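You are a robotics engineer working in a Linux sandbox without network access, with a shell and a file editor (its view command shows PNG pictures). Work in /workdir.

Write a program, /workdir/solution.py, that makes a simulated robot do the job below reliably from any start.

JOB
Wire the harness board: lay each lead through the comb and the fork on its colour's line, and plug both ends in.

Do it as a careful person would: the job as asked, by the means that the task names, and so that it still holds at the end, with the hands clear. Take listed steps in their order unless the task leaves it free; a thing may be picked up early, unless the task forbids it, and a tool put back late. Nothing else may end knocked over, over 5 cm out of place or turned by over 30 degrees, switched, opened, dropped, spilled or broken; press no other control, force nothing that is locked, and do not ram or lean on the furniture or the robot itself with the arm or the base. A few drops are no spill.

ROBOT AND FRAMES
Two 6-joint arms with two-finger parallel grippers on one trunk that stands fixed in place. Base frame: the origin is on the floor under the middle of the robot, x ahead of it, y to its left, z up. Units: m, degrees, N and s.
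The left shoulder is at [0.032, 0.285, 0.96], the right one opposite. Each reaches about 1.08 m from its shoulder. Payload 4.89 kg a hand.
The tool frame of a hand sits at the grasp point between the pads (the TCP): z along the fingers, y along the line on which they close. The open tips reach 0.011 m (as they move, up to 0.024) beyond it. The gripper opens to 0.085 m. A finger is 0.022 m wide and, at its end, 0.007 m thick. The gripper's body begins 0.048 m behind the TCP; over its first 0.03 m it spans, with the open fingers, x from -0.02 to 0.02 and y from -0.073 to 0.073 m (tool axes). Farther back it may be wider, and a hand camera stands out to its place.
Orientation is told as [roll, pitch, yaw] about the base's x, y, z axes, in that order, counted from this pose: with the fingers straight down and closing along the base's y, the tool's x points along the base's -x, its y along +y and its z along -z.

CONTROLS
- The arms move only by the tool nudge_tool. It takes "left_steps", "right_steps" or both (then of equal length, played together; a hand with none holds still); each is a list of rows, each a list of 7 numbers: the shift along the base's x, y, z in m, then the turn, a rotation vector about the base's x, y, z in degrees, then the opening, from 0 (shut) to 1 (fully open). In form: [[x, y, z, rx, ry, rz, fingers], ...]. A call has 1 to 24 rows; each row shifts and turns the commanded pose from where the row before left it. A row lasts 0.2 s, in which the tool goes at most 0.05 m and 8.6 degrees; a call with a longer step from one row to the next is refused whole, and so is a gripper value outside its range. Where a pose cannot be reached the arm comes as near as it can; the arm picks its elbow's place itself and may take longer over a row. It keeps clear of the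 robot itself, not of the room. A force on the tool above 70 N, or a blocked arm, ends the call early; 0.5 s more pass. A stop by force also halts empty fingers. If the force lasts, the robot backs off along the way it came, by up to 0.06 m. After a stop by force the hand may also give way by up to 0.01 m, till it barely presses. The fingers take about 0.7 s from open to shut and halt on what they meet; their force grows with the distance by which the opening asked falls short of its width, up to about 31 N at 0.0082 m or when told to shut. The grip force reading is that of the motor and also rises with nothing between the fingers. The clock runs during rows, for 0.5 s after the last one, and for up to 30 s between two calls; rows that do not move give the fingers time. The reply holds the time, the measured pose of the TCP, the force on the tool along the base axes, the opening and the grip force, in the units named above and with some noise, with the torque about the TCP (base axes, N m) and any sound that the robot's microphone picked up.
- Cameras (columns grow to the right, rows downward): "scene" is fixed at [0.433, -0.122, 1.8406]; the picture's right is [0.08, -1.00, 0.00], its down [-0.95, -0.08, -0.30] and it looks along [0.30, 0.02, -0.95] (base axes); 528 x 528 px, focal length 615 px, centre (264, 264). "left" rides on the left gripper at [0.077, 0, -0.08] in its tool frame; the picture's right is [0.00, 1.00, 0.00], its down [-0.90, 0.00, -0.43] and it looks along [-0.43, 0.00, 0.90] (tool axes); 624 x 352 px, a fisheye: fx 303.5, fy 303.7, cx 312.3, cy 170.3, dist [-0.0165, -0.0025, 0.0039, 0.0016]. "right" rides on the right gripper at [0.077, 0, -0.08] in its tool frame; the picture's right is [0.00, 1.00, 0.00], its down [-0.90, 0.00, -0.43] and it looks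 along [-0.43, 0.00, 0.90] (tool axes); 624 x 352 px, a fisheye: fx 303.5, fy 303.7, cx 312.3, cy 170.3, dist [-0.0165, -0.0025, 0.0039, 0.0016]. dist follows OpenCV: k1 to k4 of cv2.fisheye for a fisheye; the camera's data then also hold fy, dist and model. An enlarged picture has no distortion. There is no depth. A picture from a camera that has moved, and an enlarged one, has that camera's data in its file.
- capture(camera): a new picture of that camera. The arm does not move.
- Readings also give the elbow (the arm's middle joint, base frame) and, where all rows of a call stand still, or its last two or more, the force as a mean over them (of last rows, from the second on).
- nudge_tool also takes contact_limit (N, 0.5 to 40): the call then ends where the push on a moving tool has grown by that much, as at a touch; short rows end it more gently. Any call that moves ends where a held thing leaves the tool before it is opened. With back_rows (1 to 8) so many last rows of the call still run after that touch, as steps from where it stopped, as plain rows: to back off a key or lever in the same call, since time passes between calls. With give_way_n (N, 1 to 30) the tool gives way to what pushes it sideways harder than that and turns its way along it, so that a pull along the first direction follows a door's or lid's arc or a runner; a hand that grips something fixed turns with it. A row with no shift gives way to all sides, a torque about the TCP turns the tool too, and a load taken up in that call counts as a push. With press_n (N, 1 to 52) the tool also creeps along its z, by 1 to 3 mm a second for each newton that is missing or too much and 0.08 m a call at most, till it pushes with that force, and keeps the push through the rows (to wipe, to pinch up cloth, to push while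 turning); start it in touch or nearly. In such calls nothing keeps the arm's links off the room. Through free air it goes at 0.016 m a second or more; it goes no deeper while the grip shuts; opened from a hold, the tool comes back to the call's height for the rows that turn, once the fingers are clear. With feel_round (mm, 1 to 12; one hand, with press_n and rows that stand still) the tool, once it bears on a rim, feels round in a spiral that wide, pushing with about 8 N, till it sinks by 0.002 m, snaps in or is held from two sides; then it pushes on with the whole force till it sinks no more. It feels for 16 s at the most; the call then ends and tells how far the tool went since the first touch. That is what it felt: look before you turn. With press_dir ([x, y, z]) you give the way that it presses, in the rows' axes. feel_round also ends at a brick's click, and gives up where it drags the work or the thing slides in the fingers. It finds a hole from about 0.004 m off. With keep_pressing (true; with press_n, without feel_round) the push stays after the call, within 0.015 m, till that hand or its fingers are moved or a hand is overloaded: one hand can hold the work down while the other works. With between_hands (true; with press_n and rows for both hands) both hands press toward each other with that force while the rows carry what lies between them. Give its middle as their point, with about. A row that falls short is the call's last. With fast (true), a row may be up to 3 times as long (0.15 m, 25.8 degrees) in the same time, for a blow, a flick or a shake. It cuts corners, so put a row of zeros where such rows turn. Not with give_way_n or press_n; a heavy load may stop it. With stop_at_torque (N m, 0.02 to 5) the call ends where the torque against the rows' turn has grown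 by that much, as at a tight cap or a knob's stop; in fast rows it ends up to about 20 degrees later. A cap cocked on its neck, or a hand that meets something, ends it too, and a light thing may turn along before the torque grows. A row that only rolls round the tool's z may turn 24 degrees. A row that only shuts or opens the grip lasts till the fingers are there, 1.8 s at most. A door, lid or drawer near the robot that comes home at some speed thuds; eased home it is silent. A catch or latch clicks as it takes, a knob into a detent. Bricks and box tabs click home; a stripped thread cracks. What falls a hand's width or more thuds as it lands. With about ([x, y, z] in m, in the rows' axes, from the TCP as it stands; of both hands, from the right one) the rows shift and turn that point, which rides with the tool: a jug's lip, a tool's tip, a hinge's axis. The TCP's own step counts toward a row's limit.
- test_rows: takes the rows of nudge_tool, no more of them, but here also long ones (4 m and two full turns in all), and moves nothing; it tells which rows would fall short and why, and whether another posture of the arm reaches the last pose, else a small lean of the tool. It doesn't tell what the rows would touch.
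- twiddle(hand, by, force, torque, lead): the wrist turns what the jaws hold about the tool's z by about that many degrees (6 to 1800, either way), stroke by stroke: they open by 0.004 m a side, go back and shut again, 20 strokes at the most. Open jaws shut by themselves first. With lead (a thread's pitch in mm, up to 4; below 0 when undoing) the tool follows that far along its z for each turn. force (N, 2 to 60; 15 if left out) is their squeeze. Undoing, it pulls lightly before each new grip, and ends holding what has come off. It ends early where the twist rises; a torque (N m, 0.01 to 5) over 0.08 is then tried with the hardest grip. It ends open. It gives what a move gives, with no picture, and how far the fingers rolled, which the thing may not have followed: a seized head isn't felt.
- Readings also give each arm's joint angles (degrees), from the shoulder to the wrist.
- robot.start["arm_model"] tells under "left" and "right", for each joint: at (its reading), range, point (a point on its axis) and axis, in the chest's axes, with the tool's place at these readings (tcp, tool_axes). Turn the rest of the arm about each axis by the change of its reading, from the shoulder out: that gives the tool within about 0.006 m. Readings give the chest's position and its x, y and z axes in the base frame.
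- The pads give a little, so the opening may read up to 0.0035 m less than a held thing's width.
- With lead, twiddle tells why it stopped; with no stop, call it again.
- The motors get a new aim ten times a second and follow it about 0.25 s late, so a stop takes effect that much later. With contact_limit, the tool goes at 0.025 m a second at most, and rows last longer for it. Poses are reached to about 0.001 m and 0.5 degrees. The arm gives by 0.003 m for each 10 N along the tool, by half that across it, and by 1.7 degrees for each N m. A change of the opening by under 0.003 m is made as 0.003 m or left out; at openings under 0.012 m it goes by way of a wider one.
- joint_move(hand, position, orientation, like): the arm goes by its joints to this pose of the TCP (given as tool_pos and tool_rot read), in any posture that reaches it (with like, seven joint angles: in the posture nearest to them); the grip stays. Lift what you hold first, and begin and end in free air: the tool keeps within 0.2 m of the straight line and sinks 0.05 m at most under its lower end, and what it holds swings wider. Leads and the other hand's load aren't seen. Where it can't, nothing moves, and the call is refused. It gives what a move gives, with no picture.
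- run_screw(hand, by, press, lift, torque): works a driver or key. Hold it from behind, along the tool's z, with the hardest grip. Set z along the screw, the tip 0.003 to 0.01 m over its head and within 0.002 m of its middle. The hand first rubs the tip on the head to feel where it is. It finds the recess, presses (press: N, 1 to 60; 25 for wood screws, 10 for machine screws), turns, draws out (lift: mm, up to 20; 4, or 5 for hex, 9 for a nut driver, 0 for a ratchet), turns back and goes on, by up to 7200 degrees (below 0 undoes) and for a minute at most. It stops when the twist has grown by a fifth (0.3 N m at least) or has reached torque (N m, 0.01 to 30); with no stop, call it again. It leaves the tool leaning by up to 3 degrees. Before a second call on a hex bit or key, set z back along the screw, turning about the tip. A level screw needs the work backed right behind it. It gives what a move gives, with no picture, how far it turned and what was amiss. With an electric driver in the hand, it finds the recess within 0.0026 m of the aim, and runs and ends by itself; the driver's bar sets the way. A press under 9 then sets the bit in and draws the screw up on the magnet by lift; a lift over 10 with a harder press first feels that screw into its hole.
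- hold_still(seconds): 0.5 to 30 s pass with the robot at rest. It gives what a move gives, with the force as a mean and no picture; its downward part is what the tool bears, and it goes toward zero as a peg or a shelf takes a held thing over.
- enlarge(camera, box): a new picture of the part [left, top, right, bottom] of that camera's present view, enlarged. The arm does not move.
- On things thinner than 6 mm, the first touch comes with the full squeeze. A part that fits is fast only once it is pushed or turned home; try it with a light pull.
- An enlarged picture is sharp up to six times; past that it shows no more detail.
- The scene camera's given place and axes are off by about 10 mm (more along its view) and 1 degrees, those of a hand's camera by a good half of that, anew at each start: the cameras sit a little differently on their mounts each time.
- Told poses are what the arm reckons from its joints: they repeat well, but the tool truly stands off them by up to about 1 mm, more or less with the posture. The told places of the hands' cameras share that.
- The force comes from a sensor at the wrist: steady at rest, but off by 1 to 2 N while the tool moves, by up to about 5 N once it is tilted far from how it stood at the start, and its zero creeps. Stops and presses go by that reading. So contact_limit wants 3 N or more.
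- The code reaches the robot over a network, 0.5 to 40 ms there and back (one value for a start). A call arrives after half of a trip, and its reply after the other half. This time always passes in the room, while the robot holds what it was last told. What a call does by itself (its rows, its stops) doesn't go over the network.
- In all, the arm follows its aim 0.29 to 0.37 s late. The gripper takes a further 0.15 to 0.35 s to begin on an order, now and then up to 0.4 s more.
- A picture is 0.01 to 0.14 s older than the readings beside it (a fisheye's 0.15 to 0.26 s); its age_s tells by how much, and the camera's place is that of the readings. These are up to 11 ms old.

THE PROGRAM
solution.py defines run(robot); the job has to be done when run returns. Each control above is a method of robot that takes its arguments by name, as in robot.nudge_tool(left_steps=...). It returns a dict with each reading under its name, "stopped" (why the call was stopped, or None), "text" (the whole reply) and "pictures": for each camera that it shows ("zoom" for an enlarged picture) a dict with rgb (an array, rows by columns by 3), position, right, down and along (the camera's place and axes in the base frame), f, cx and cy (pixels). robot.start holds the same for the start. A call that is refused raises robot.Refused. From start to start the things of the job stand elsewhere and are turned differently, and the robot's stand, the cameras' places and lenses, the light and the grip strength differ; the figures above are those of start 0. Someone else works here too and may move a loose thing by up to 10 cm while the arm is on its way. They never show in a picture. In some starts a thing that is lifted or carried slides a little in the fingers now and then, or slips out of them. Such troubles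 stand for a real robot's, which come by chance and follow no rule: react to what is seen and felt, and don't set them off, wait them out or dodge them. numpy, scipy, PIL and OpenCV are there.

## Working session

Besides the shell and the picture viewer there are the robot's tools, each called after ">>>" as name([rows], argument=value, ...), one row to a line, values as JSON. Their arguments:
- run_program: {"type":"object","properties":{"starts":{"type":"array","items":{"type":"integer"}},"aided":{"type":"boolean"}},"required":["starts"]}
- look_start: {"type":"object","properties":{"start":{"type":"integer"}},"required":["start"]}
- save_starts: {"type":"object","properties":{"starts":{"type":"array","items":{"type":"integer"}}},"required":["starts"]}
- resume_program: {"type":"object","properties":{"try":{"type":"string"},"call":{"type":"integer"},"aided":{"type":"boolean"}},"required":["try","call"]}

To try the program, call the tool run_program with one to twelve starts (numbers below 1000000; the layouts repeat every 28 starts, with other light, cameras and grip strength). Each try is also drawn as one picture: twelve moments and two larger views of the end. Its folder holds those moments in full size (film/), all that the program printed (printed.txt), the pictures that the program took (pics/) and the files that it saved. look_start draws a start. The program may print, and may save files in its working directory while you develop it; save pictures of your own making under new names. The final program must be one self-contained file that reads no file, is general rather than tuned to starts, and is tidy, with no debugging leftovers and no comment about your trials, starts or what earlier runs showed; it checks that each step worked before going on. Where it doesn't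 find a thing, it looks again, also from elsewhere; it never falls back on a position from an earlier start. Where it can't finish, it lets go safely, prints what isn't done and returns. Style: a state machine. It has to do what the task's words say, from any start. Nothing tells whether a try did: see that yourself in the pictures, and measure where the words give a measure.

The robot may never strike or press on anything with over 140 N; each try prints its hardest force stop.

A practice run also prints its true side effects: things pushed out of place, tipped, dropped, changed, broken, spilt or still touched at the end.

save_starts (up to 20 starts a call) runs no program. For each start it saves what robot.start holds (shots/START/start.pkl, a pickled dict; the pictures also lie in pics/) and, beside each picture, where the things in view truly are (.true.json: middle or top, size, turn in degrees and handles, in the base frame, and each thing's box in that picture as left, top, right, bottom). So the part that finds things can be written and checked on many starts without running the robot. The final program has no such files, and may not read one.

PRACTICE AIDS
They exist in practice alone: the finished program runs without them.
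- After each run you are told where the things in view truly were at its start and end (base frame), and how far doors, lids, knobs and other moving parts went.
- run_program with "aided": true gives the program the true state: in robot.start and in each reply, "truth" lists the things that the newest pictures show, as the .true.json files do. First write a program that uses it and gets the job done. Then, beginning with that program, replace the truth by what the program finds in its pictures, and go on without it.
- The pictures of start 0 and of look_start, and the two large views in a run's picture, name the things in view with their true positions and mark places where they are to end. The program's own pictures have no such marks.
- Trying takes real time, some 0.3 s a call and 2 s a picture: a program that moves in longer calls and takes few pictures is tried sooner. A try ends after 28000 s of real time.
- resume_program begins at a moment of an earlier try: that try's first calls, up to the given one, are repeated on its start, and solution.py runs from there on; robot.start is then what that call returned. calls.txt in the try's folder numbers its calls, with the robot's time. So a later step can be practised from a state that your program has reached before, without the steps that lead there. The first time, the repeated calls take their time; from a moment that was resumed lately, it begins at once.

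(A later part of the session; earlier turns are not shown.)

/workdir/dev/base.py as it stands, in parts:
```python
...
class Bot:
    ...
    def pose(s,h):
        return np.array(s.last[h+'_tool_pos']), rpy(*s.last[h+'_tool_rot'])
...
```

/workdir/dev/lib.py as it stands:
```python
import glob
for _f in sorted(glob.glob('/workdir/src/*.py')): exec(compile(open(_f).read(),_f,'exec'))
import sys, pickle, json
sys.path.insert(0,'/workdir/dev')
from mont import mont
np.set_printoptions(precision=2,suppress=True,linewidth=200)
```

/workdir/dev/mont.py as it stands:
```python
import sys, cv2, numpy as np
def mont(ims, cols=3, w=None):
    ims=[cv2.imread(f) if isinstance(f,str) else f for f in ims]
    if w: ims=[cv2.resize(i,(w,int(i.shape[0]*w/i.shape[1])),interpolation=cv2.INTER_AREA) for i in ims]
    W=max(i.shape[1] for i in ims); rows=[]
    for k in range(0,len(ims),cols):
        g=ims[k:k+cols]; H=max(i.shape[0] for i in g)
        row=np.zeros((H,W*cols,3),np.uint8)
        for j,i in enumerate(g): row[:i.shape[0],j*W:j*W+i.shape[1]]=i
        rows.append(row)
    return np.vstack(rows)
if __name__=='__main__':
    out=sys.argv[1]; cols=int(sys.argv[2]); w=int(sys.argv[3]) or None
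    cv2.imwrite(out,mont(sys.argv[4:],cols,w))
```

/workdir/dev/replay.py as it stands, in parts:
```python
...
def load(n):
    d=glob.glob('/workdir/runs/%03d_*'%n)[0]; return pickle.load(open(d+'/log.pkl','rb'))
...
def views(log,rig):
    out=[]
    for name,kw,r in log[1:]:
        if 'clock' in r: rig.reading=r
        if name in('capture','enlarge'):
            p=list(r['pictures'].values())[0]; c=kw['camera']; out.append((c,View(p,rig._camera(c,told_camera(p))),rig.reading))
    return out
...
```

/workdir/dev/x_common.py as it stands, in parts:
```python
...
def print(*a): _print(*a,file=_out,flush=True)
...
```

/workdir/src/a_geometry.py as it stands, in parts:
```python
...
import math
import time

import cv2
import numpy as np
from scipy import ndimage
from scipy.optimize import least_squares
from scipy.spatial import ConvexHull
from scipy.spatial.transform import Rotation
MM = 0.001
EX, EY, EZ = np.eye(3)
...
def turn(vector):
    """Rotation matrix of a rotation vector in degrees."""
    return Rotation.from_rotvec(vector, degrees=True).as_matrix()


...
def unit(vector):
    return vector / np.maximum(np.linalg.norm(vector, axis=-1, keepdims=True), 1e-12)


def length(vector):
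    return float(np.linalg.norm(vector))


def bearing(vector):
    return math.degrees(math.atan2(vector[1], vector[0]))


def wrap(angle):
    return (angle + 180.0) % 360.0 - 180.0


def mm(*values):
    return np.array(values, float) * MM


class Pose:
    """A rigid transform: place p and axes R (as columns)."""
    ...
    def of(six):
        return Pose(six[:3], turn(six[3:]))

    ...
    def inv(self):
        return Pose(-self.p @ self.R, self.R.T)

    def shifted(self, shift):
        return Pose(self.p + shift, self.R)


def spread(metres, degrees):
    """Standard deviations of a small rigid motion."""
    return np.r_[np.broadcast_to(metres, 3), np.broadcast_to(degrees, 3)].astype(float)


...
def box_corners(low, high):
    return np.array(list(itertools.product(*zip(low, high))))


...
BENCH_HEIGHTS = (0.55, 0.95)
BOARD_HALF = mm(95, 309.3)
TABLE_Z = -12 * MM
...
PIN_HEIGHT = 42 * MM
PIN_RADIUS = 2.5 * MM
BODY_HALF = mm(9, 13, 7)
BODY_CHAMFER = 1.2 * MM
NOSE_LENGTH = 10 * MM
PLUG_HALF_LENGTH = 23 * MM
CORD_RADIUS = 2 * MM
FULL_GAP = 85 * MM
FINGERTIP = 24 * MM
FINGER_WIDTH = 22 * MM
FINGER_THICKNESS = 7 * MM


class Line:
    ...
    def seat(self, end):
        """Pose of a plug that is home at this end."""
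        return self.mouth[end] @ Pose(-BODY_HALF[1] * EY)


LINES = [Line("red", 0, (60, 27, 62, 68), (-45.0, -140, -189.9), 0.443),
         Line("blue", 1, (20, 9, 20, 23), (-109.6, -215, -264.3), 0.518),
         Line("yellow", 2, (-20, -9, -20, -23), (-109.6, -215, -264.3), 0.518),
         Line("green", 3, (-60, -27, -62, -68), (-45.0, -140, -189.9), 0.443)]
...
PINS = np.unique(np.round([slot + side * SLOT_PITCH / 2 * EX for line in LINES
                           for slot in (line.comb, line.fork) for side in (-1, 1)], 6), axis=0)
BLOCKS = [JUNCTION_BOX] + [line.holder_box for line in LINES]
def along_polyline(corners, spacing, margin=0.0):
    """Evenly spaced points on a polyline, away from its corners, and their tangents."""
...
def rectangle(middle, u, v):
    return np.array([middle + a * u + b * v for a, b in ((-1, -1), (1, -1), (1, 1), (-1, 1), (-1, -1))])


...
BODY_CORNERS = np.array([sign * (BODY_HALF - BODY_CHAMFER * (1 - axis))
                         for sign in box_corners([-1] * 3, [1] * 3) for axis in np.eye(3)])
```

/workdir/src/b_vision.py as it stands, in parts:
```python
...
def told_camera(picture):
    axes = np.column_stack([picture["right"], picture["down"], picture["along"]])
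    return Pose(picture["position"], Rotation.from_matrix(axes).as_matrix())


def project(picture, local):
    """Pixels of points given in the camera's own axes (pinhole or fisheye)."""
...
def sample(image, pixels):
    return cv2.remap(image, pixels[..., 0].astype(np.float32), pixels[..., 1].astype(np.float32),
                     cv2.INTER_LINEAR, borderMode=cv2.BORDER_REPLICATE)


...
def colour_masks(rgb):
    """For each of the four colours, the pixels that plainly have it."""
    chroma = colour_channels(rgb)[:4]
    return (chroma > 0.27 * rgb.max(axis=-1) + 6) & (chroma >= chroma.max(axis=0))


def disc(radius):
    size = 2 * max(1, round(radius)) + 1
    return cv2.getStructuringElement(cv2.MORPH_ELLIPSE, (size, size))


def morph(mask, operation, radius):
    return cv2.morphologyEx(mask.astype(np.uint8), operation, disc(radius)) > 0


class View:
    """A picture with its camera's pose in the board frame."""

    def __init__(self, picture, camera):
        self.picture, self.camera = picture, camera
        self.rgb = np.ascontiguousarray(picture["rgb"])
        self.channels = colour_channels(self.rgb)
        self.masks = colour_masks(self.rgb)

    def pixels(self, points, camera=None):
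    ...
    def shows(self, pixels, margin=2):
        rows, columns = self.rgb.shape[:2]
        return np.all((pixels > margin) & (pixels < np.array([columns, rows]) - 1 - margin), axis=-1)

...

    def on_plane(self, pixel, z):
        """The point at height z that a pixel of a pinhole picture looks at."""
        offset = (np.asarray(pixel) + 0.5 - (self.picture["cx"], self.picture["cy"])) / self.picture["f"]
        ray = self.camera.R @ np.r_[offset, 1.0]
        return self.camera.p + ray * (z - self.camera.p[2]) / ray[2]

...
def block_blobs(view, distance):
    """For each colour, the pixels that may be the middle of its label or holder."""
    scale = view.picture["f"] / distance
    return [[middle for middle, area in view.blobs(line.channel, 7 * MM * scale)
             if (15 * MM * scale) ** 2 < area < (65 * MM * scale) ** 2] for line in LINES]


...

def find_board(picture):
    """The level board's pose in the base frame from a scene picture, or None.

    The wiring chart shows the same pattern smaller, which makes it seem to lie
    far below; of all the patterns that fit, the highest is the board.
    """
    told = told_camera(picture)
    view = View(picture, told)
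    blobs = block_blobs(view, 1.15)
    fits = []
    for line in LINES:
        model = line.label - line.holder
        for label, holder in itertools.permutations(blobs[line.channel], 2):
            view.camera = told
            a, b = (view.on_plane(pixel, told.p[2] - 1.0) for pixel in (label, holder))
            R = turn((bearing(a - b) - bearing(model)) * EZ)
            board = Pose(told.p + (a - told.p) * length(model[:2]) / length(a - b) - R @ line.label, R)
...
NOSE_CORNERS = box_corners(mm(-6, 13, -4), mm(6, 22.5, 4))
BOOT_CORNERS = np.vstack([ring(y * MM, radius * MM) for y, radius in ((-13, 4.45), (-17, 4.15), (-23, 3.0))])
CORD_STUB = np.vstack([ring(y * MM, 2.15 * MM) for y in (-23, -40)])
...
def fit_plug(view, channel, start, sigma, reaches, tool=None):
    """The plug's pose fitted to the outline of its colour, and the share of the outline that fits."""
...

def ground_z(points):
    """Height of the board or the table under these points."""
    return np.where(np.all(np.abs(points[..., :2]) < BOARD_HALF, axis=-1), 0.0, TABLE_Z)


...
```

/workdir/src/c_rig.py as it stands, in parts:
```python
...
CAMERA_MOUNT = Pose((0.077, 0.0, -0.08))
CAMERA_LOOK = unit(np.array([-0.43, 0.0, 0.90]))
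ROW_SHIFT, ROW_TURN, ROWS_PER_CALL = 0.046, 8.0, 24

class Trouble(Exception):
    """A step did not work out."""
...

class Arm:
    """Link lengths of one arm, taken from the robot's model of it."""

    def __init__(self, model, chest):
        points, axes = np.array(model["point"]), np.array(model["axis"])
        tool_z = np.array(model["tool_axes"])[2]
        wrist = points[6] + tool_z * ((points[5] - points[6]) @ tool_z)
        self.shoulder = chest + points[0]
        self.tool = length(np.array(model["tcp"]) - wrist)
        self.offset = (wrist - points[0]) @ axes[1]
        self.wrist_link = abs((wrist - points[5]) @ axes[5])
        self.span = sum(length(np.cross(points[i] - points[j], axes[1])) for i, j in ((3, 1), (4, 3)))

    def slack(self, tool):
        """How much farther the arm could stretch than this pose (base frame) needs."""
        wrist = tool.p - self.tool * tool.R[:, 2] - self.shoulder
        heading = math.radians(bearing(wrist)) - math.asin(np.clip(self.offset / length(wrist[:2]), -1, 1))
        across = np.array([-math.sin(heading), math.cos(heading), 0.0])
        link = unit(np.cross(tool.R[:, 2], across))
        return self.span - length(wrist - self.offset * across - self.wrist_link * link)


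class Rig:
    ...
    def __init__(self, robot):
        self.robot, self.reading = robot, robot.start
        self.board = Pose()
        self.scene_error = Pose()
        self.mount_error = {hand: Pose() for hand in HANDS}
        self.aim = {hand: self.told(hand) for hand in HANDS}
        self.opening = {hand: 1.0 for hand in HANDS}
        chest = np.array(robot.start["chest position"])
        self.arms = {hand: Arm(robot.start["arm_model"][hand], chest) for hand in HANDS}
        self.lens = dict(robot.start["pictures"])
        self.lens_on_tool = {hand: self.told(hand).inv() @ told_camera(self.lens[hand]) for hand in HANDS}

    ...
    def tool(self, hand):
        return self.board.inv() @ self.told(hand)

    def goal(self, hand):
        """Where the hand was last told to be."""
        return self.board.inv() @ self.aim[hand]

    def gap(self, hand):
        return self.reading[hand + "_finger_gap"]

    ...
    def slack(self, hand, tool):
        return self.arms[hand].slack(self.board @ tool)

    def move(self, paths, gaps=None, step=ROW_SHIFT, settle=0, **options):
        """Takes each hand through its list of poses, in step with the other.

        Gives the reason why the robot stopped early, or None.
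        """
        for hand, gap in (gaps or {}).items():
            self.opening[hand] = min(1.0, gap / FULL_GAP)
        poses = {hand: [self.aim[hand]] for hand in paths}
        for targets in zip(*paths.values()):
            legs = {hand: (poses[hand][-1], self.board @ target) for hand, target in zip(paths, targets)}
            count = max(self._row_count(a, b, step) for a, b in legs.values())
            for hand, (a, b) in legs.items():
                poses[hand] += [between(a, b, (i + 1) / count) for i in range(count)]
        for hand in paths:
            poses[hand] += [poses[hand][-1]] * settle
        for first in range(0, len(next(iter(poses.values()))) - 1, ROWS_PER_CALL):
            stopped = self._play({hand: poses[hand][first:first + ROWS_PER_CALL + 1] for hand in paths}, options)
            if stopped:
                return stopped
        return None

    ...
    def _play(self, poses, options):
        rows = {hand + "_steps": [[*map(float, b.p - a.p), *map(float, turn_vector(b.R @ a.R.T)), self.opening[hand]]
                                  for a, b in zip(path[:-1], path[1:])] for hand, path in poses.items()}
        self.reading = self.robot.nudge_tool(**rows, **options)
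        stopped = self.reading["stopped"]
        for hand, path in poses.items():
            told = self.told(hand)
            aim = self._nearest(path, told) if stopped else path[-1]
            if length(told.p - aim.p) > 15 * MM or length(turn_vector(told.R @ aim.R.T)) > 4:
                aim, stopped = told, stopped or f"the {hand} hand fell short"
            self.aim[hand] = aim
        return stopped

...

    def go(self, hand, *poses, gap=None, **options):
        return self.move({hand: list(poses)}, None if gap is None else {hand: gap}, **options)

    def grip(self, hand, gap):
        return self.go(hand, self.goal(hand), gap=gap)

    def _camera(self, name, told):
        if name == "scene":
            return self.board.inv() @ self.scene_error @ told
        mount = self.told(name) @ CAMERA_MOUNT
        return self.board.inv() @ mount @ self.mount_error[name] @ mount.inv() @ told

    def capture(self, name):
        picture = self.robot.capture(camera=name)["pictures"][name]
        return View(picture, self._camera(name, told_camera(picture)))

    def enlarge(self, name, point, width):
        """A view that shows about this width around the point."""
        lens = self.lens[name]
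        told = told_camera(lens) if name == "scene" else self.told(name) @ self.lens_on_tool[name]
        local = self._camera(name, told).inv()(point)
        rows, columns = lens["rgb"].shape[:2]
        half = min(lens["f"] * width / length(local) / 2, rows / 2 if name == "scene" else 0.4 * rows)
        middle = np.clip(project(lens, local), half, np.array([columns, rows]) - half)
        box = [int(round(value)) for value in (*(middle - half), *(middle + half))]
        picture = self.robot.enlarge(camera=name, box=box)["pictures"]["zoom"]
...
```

View /workdir/view/a.png

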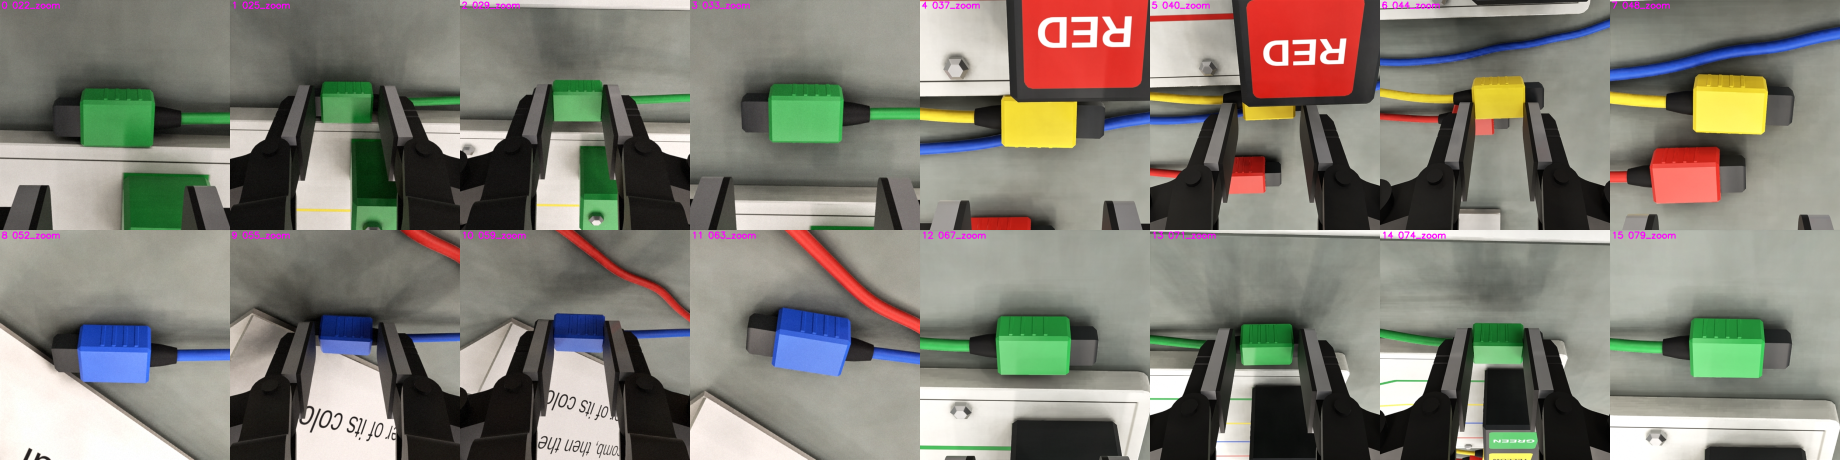

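```bash
cd /workdir; python3 - <<'E'
s=open('src/a_geometry.py').read()
s=s.replace('''from scipy import ndimage
''','''from scipy import ndimage, sparse
''').replace("import time\n","").replace('''from scipy.spatial import ConvexHull''','''from scipy.sparse.csgraph import dijkstra
from scipy.spatial import ConvexHull''')
s=s.replace('''def bearing(vector):''','''def level(vector):
    return vector * (1.0, 1.0, 0.0)


def bearing(vector):''')
s=s.replace('''def wrap(angle):
    return (angle + 180.0) % 360.0 - 180.0


''','')
s=s.replace('''def spread(''','''def flat_plug(middle, heading):
    """Pose of a plug that lies flat with its nose toward this bearing."""
    return Pose(middle, turn((heading - 90) * EZ))


def spread(''')
s=s.replace('''BOARD_HALF =''','''BENCH_AREA = (mm(-220, -620), mm(400, 620))
BOARD_HALF =''')
s=s.replace('''NOSE_LENGTH = 10 * MM
PLUG_HALF_LENGTH = 23 * MM
''','''BOOT_END = mm(0, -23, 0)
''').replace('''FINGER_THICKNESS = 7 * MM
''','')
open('src/a_geometry.py','w').write(s)

s=open('src/b_vision.py').read()
a=s.index('def ground_z')
s=s[:a]+'''def best_plug_fit(view, channel, starts, sigma, tool=None):
    """The best of the fits from several starts; it stops at one that fits well."""
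    best = (starts[0], 0.0)
    for start in starts:
        best = max(best, fit_plug(view, channel, start, sigma, mm(3, 2, 1, 0.5, 0.35), tool), key=lambda fit: fit[1])
        if best[1] > 0.88:
            break
    return best


# --------------------------------------------------------------------------
# The bench seen from above
# --------------------------------------------------------------------------

def ground_z(points):
    """Height of the board or the table under these points."""
    return np.where(np.all(np.abs(points[..., :2]) < BOARD_HALF, axis=-1), 0.0, TABLE_Z)


class Plan:
    """Views redrawn as seen from above, at a height over the board and the table."""

    def __init__(self, views, low, high, height, cell=MM):
        self.low, self.cell = np.array(low[:2]), cell
        x, y = np.meshgrid(np.arange(low[0], high[0], cell), np.arange(low[1], high[1], cell), indexing="ij")
        self.points = np.dstack([x, y, np.zeros_like(x)])
        self.points[..., 2] = ground_z(self.points) + height
        self.seen = np.zeros(x.shape, bool)
        self.rgb = np.zeros(x.shape + (3,), np.uint8)
        for view in views:
            pixels = view.pixels(self.points)
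            new = view.shows(pixels) & (sample(view.hidden(), pixels) == 0) & ~self.seen
            self.rgb[new] = sample(view.rgb, pixels)[new]
            self.seen |= new
        self.masks = colour_masks(self.rgb)
        self.light = self.rgb.max(axis=-1).astype(np.float32)

    def cells(self, points):
        """Column and row of these points."""
        return (np.asarray(points)[..., 1::-1] - self.low[::-1]) / self.cell

    def at(self, image, points):
        return sample(np.asarray(image, np.float32), self.cells(points))

    def plugs(self, channel):
        """(score, pose) of every patch of this colour with a dark nose and boot, best first."""
        solid = morph(self.masks[channel], cv2.MORPH_OPEN, 5 * MM / self.cell)
        count, labels = cv2.connectedComponents(solid.astype(np.uint8))
        headings = np.arange(0, 360, 3)
        ahead = np.array([turn(heading * EZ)[:, 0] for heading in headings])[:, None]
        aside = np.cross(ahead, EZ)
        colourless = self.seen & ~self.masks.any(axis=0)
        coloured = self.masks[channel].astype(np.float32)
        found = []
        for label in range(1, count):
            patch = self.points[labels == label]
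            if not 150 < len(patch) * (self.cell / MM) ** 2 < 1300:
                continue
            middle = patch.mean(axis=0)

            def mean(image, ys, xs):
                x, y = np.array(list(itertools.product(xs, ys))).T[..., None] * MM
                return self.at(image, middle + x * aside + y * ahead).mean(axis=1)

            around = max(np.percentile(mean(self.light, [36, 42], [0]), 60), 40.0)
            dark = np.clip(1.7 - 2 * self.light / around, 0, 1) * colourless + 0.3 * ~self.seen
            nose, boot = mean(dark, [16, 18, 20], [-3, 0, 3]), mean(dark, [-16, -18, -20], [-1, 1])
            score = (nose + boot + np.minimum(nose, boot) + mean(coloured, [-26, -28, -30], [-1, 0, 1])
                     - mean(coloured, [18, 22, 26], [-1, 0, 1]))
            best = int(np.argmax(ndimage.gaussian_filter1d(score, 1.5, mode="wrap")))
            if score[best] > 1.2:
                found.append((float(score[best]), flat_plug(middle, headings[best])))
        return sorted(found, key=lambda entry: -entry[0])

    def trace(self, channel, a, b):
        """The way from a to b that keeps best to this colour, as points."""
        stride = 2
        cost = np.where(self.masks[channel], 1.0, np.where(self.masks.any(axis=0) | ~self.seen, 4.0, 10.0))
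        cost, points = cost[::stride, ::stride], self.points[::stride, ::stride].reshape(-1, 3)
        index = np.arange(cost.size).reshape(cost.shape)
        inner = index[1:-1, 1:-1].ravel()
        steps = [(inner + row * cost.shape[1] + column, math.hypot(row, column))
                 for row, column in ((0, 1), (1, -1), (1, 0), (1, 1))]
        weights = np.concatenate([(cost.flat[inner] + cost.flat[outer]) * span for outer, span in steps])
        graph = sparse.csr_matrix((weights, (np.tile(inner, 4), np.concatenate([outer for outer, _ in steps]))),
                                  shape=(cost.size, cost.size))
        first, last = (inner[np.argmin(np.linalg.norm(level(points[inner] - end), axis=1))] for end in (a, b))
        before = dijkstra(graph, directed=False, indices=first, return_predecessors=True)[1]
        way = [last]
        while way[-1] != first:
            way.append(before[way[-1]])
        return points[way]


def locate_plug(view, channel, guess):
    """The pose of the plug near the guess, however it lies, or None."""
    plan = Plan([view], guess.p - 0.06, guess.p + 0.06, BODY_HALF[2], 0.5 * MM)
    patches = sorted((pose for _, pose in plan.plugs(channel)), key=lambda pose: length(pose.p - guess.p))
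    starts = [rough @ Pose(mm(0, 0, rise), turn([pitch, roll, 0])) for rough in patches[:1] + [guess]
              for pitch, roll, rise in ((0, 0, 0), (0, 90, 2), (0, 25, 3), (0, -25, 3), (15, 0, 4), (-15, 0, 4))]
    plug, share = best_plug_fit(view, channel, starts, spread(mm(5, 5, 2), (6, 8, 10)))
    if plug.R[2, 2] < 0:
        plug = plug @ Pose(R=turn(180 * EY))
    return plug if share > 0.65 else None


def cord_offset(view, channel, gate, height):
    """How far along x from the gate's middle the cord seems to pass at this height, or None.

    The printed line has the cord's colour but is too thin to hold the disc.
    """
    plan = Plan([view], gate - mm(60, 10, 0), gate + mm(60, 10, 0), height, 0.2 * MM)
    cord = morph(morph(plan.masks[channel], cv2.MORPH_CLOSE, 2), cv2.MORPH_OPEN, 8)
    labels, count = ndimage.label(cord[:, cord.shape[1] // 2])
    offsets = [plan.points[labels == label, 0, 0].mean() - gate[0] for label in range(1, count + 1)]
    return min(offsets, key=abs, default=None)
'''
s=s.replace('''    def __init__(self, picture, camera):
        self.picture, self.camera = picture, camera''','''    def __init__(self, picture, camera, fingers=None):
        self.picture, self.camera, self.fingers = picture, camera, fingers''')
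s=s.replace('''    """A picture with its camera's pose in the board frame."""''','''    """A picture with its camera's pose, and the corners of its hand's fingers, in the board frame."""''')
s=s.replace('''    def on_plane(self''','''    def hidden(self):
        """The pixels that the blocks on the board and the camera's own fingers cover."""
        hidden = np.zeros(self.rgb.shape[:2], np.uint8)
        for corners in [box_corners(low - 1.5 * MM, high + 1.5 * MM) for low, high in BLOCKS] + (self.fingers or []):
            if self.camera.inv()(corners)[:, 2].min() > 0.01:
                cv2.fillConvexPoly(hidden, cv2.convexHull(np.round(self.pixels(corners)).astype(np.int32)), 255)
        return hidden

    def on_plane(self''')
s=s.replace("def find_board(picture):","def find_board(picture, distance):").replace("blobs = block_blobs(view, 1.15)","blobs = block_blobs(view, distance)").replace("from a scene picture, or None","from a picture of all of it, or None")
open('src/b_vision.py','w').write(s)

s=open('src/c_rig.py').read()
s=s.replace('''    def move(self, paths''','''    def within_reach(self, hand, tool, pivot=None):
        """The pose, leaned about the pivot as little as the arm's length needs."""
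        pivot = tool.p if pivot is None else pivot
        outward = unit(level(pivot - self.board.inv()(self.arms[hand].shoulder)))
        for angle in range(0, 56, 2):
            leaned = Pose(pivot, turn(angle * np.cross(outward, EZ))) @ tool.shifted(-pivot)
            if self.slack(hand, leaned) > 12 * MM:
                return leaned
        raise Trouble(f"a place is out of the {hand} hand's reach")

    def move(self, paths''')
s=s.replace('''        for first in range(0, len(next''','''        self.heard = ""
        for first in range(0, len(next''').replace('''        stopped = self.reading["stopped"]
''','''        self.heard += str(self.reading.get("heard") or "")
        stopped = self.reading["stopped"]
''').replace('''        self.board = Pose()
''','''        self.heard = ""
        self.board = Pose()
''')
a=s.index('    def go(self')
s=s[:a]+'''    def go(self, hand, *poses, gap=None, **options):
        return self.move({hand: list(poses)}, None if gap is None else {hand: gap}, **options)

    def grip(self, hands, gap):
        self.move({hand: [self.goal(hand)] for hand in hands}, {hand: gap for hand in hands})

    def _camera(self, name, told):
        if name == "scene":
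            return self.board.inv() @ self.scene_error @ told
        mount = self.told(name) @ CAMERA_MOUNT
        return self.board.inv() @ mount @ self.mount_error[name] @ mount.inv() @ told

    def enlarge(self, name, point, width):
        """A view that shows about this width around the point."""
        lens = self.lens[name]
        told = told_camera(lens) if name == "scene" else self.told(name) @ self.lens_on_tool[name]
        local = self._camera(name, told).inv()(point)
        rows, columns = lens["rgb"].shape[:2]
        half = min(lens["f"] * width / length(local) / 2, rows / 2 if name == "scene" else 0.4 * rows)
        middle = np.clip(project(lens, local), half, np.array([columns, rows]) - half)
        box = [int(round(value)) for value in (*(middle - half), *(middle + half))]
        picture = self.robot.enlarge(camera=name, box=box)["pictures"]["zoom"]
        fingers = None if name == "scene" else [self.tool(name)(finger) for finger in finger_points(self.gap(name))]
        return View(picture, self._camera(name, told_camera(picture)), fingers)
'''
s=s.replace('''class Arm:''','''def outline(rise, xs, ys):
    """Points round a section of the hand, at a height over the fingertips (tool frame)."""
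    middle = np.array([np.mean(xs), np.mean(ys), FINGERTIP - MM - rise])
    return along_polyline(rectangle(middle, np.ptp(xs) / 2 * EX, np.ptp(ys) / 2 * EY), 2.5 * MM + rise / 12)[0]


def finger_points(gap):
    """Points on each of the two fingers at this opening."""
    return [np.vstack([outline(rise, (-half, half), (side * gap / 2, side * (gap / 2 + thickness)))
                       for rise, half, thickness in FINGER_SECTIONS]) for side in (-1, 1)]


def hand_points(gap):
    camera = [outline(rise, (near, far), mm(-17, 17)) for rise, near, far in CAMERA_SECTIONS]
    return np.vstack(finger_points(gap) + camera)


class Arm:''')
s=s.replace('''ROW_SHIFT, ROW_TURN''','''FINGER_SECTIONS = np.array([(0, 11, 7), (4.5, 7.5, 13.5), (10, 11, 7), (16, 7.5, 13.5), (23, 11, 7), (32, 15, 14),
                            (38, 15, 30), (50, 15, 39), (62, 18, 48), (78, 20, 58)]) * MM
CAMERA_SECTIONS = np.array([(96, 60, 78), (107, 60, 92), (135, 72, 105)]) * MM
MAX_YAW = 135.0
ROW_SHIFT, ROW_TURN''',1)
open('src/c_rig.py','w').write(s)
E
cat > src/d_bench.py <<'E'


# --------------------------------------------------------------------------
# What lies on the bench, and where a hand has room
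# --------------------------------------------------------------------------

PLUG_CORNERS = np.vstack([BODY_CORNERS, NOSE_CORNERS, BOOT_CORNERS])
PLUG_FOOTPRINT = np.array(list(itertools.product(mm(*range(-11, 12, 2)), mm(*range(-24, 25, 2)), [0.0])))


def find_card(plan):
    """The cells of the plan that the chart covers: a large white area beside the board."""
    beside = plan.seen & np.any(np.abs(plan.points[..., :2]) > BOARD_HALF + 8 * MM, axis=-1)
    grey = plan.rgb.min(axis=-1)
    on_board = plan.seen & (ground_z(plan.points) == 0)
    near = beside & np.all(np.abs(plan.points[..., :2]) < BOARD_HALF + 70 * MM, axis=-1)
    if not (on_board.any() and near.any()):
        return np.zeros(grey.shape, bool)
    white = beside & (grey > (np.median(grey[on_board]) + np.median(grey[near])) / 2)
    count, labels = cv2.connectedComponents(morph(morph(white, cv2.MORPH_CLOSE, 4), cv2.MORPH_OPEN, 12).astype(np.uint8))
    card = np.zeros(grey.shape, np.uint8)
    for label in range(1, count):
        cells = np.argwhere(labels == label)
        if len(cells) > 3000 and plan.points[tuple(cells.T)][:, 0].min() > BOARD_HALF[0]:
            cv2.fillConvexPoly(card, cv2.convexHull(cells[:, ::-1].astype(np.int32)), 1)
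    return card > 0


class Bench:
    """The loose plugs and cords, and the height of everything, from a set of views."""

    def __init__(self, views, seated):
        self.plan = plan = Plan(views, *BENCH_AREA, BODY_HALF[2])
        self.card = find_card(plan)
        plan.masks &= ~self.card
        self.seated = [line.seat(end) for line in LINES for end in seated[line]]
        self.cords = {}
        self.plugs = {line: self._loose_plugs(line, seated[line]) for line in LINES}

    def _loose_plugs(self, line, seated):
        """The plugs of this lead that are in no socket, from left to right; none unless all are seen."""
        found = [(score, plug) for score, plug in self.plan.plugs(line.channel)
                 if all(length(level(plug.p - seat.p)) > 15 * MM for seat in self.seated)][:4]
        found += [(math.inf, line.seat(end)) for end in seated]
        pairs = [(a, b) for a, b in itertools.combinations(found, 2)
                 if length(a[1](BOOT_END) - b[1](BOOT_END)) < line.cord_length + 25 * MM]
        if seated:
            return [a[1] for a, b in pairs if a[0] < math.inf == b[0]][:1] if len(seated) == 1 else []
        best, plugs = -math.inf, []
        for (score_a, a), (score_b, b) in pairs[:3]:
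            cord = self.plan.trace(line.channel, a(1.15 * BOOT_END), b(1.15 * BOOT_END))
            merit = score_a + score_b + 8 * self.plan.at(self.plan.masks[line.channel], cord[None]).mean()
            if merit > best:
                best, plugs, self.cords[line] = merit, [a, b], cord
        return sorted(plugs, key=lambda plug: -plug.p[1])

    def burden(self, line):
        """How much of the other loose leads lies on this one's cord."""
        cord, burden = self.cords.get(line), 0.0
        for other, its_cord in self.cords.items():
            if other is line or cord is None:
                continue
            covered = self.plan.at(self.plan.masks[other.channel], cord[None])[0] > 0.5
            runs, count = ndimage.label(ndimage.binary_dilation(covered, iterations=5))
            for run in range(1, count + 1):
                middle = cord[runs == run].mean(axis=0)
                if min(length(level(plug.p - middle)) for plug in self.plugs[other]) < 28 * MM:
                    burden += 0.3
                elif np.linalg.norm(level(its_cord - middle), axis=1).min() < 8 * MM:
                    burden += 1.0
        return burden

    def relief(self, line, others):
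        """The heights round a plug of this lead; others are that lead's further plugs."""
        return Relief(self, line, others + self.seated
                      + [plug for other in LINES if other is not line for plug in self.plugs[other]])


class Relief:
    """A height map of the bench, a little widened, for one plug to be handled in."""

    def __init__(self, bench, line, plugs):
        self.plan = plan = bench.plan
        self.ground = ground_z(plan.points).astype(np.float32)
        height = self.ground.copy()
        for other in LINES:
            if other is not line:
                printed = np.zeros(height.shape, np.uint8)
                cv2.polylines(printed, [np.round(plan.cells(other.printed)).astype(np.int32)], False, 1, 11)
                cords = plan.masks[other.channel] & (printed == 0)
                height[cords] = self.ground[cords] + 2 * CORD_RADIUS
        solids = [box_corners(*block) for block in BLOCKS]
        solids += [pin + box_corners(mm(-2.5, -2.5, 0), (PIN_RADIUS, PIN_RADIUS, PIN_HEIGHT)) for pin in PINS]
        solids += [plug(part) for plug in plugs for part in (BODY_CORNERS * 1.15, NOSE_CORNERS, BOOT_CORNERS, CORD_STUB)]
        for corners in sorted(solids, key=lambda corners: corners[:, 2].max()):
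            cv2.fillConvexPoly(height, cv2.convexHull(np.round(plan.cells(corners)).astype(np.int32)),
                               float(corners[:, 2].max()))
        depth = cv2.distanceTransform(bench.card.astype(np.uint8), cv2.DIST_L2, 3) * plan.cell
        self.height = cv2.dilate(np.maximum(height, TABLE_Z + 4 * depth), disc(1))

    def _under(self, image, points):
        column, row = np.round(self.plan.cells(points)).astype(int).T
        return image[np.clip(row, 0, image.shape[0] - 1), np.clip(column, 0, image.shape[1] - 1)]

    def clearance(self, points):
        """How far the lowest of these points is above what lies under it."""
        return float((points[:, 2] - self._under(self.height, points)).min())

    def bare(self, plug):
        """Whether the plug would rest on plain ground that has been seen."""
        points = plug(PLUG_FOOTPRINT)
        return bool(np.all(self._under(self.height, points) < ground_z(plug.p) + 0.1 * MM)
                    and np.all(self._under(self.ground, points) > ground_z(plug.p) - 0.1 * MM)
                    and np.all(self._under(self.plan.seen, points)))
E
cat > dev/t3.py <<'E'
from lib import *
import glob
def bench_of(d):
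    log=pickle.load(open(d+'/log.pkl','rb')); b,m,e=pickle.load(open(d+'/state.pkl','rb'))[:3]
    b,e=Pose.of(b),Pose.of(e)
    vs=[View(p,b.inv()@e@told_camera(p)) for p in [log[i][2]['pictures']['zoom'] for i in range(-6,0)]]
    return Bench(vs,{l:[] for l in LINES})
def draw_bench(B):
    im=B.plan.rgb[...,::-1].copy(); c,_=cv2.findContours(B.card.astype(np.uint8),0,1); cv2.drawContours(im,c,-1,(255,0,255),2)
    for l in LINES:
        for p in B.plugs[l]: cv2.arrowedLine(im,*[tuple(int(v) for v in B.plan.cells(p(q))) for q in((0,0,0),(0,.05,0))],(255,255,0),2)
        if l in B.cords: cv2.polylines(im,[B.plan.cells(B.cords[l]).astype(np.int32)],False,(255,255,255),1)
    return im[::-1,::-1].copy()
if __name__=='__main__':
    import time
    ims=[]
    for s in (2,3,5,9,13):
        t=time.time(); B=bench_of('/workdir/runs/009_start%d'%s)
        print(s,round(time.time()-t,1),[[round(sc,1) for sc,_ in B.plan.plugs(l.channel)] for l in LINES],[B.burden(l) for l in LINES]); ims.append(draw_bench(B))
    cv2.imwrite('/workdir/view/a.png',mont(ims,2,900))
E
cd dev; python3 t3.py
```

```text
2 0.9 [[4.0, 3.7], [4.0, 3.6], [4.0, 3.6], [4.0, 4.0]] [1.0, 0.0, 0.0, 0.0]
3 0.8 [[3.4, 3.1], [3.4, 3.3], [3.3, 3.0], [3.9, 3.8]] [0.0, 1.0, 0.0, 0.0]
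5 0.8 [[4.0, 3.4], [4.0, 3.5], [3.8, 3.7], [3.9, 3.9]] [0.0, 0.0, 0.0, 0.0]
9 0.8 [[4.0, 3.7], [3.9, 3.3], [4.0, 3.7], [4.0, 4.0]] [0.0, 0.0, 0.0, 0.0]
13 0.8 [[4.0, 3.6], [4.0, 3.9, 1.3], [4.0, 4.0], [4.0, 4.0]] [1.0, 0.3, 0.0, 0.0]
```

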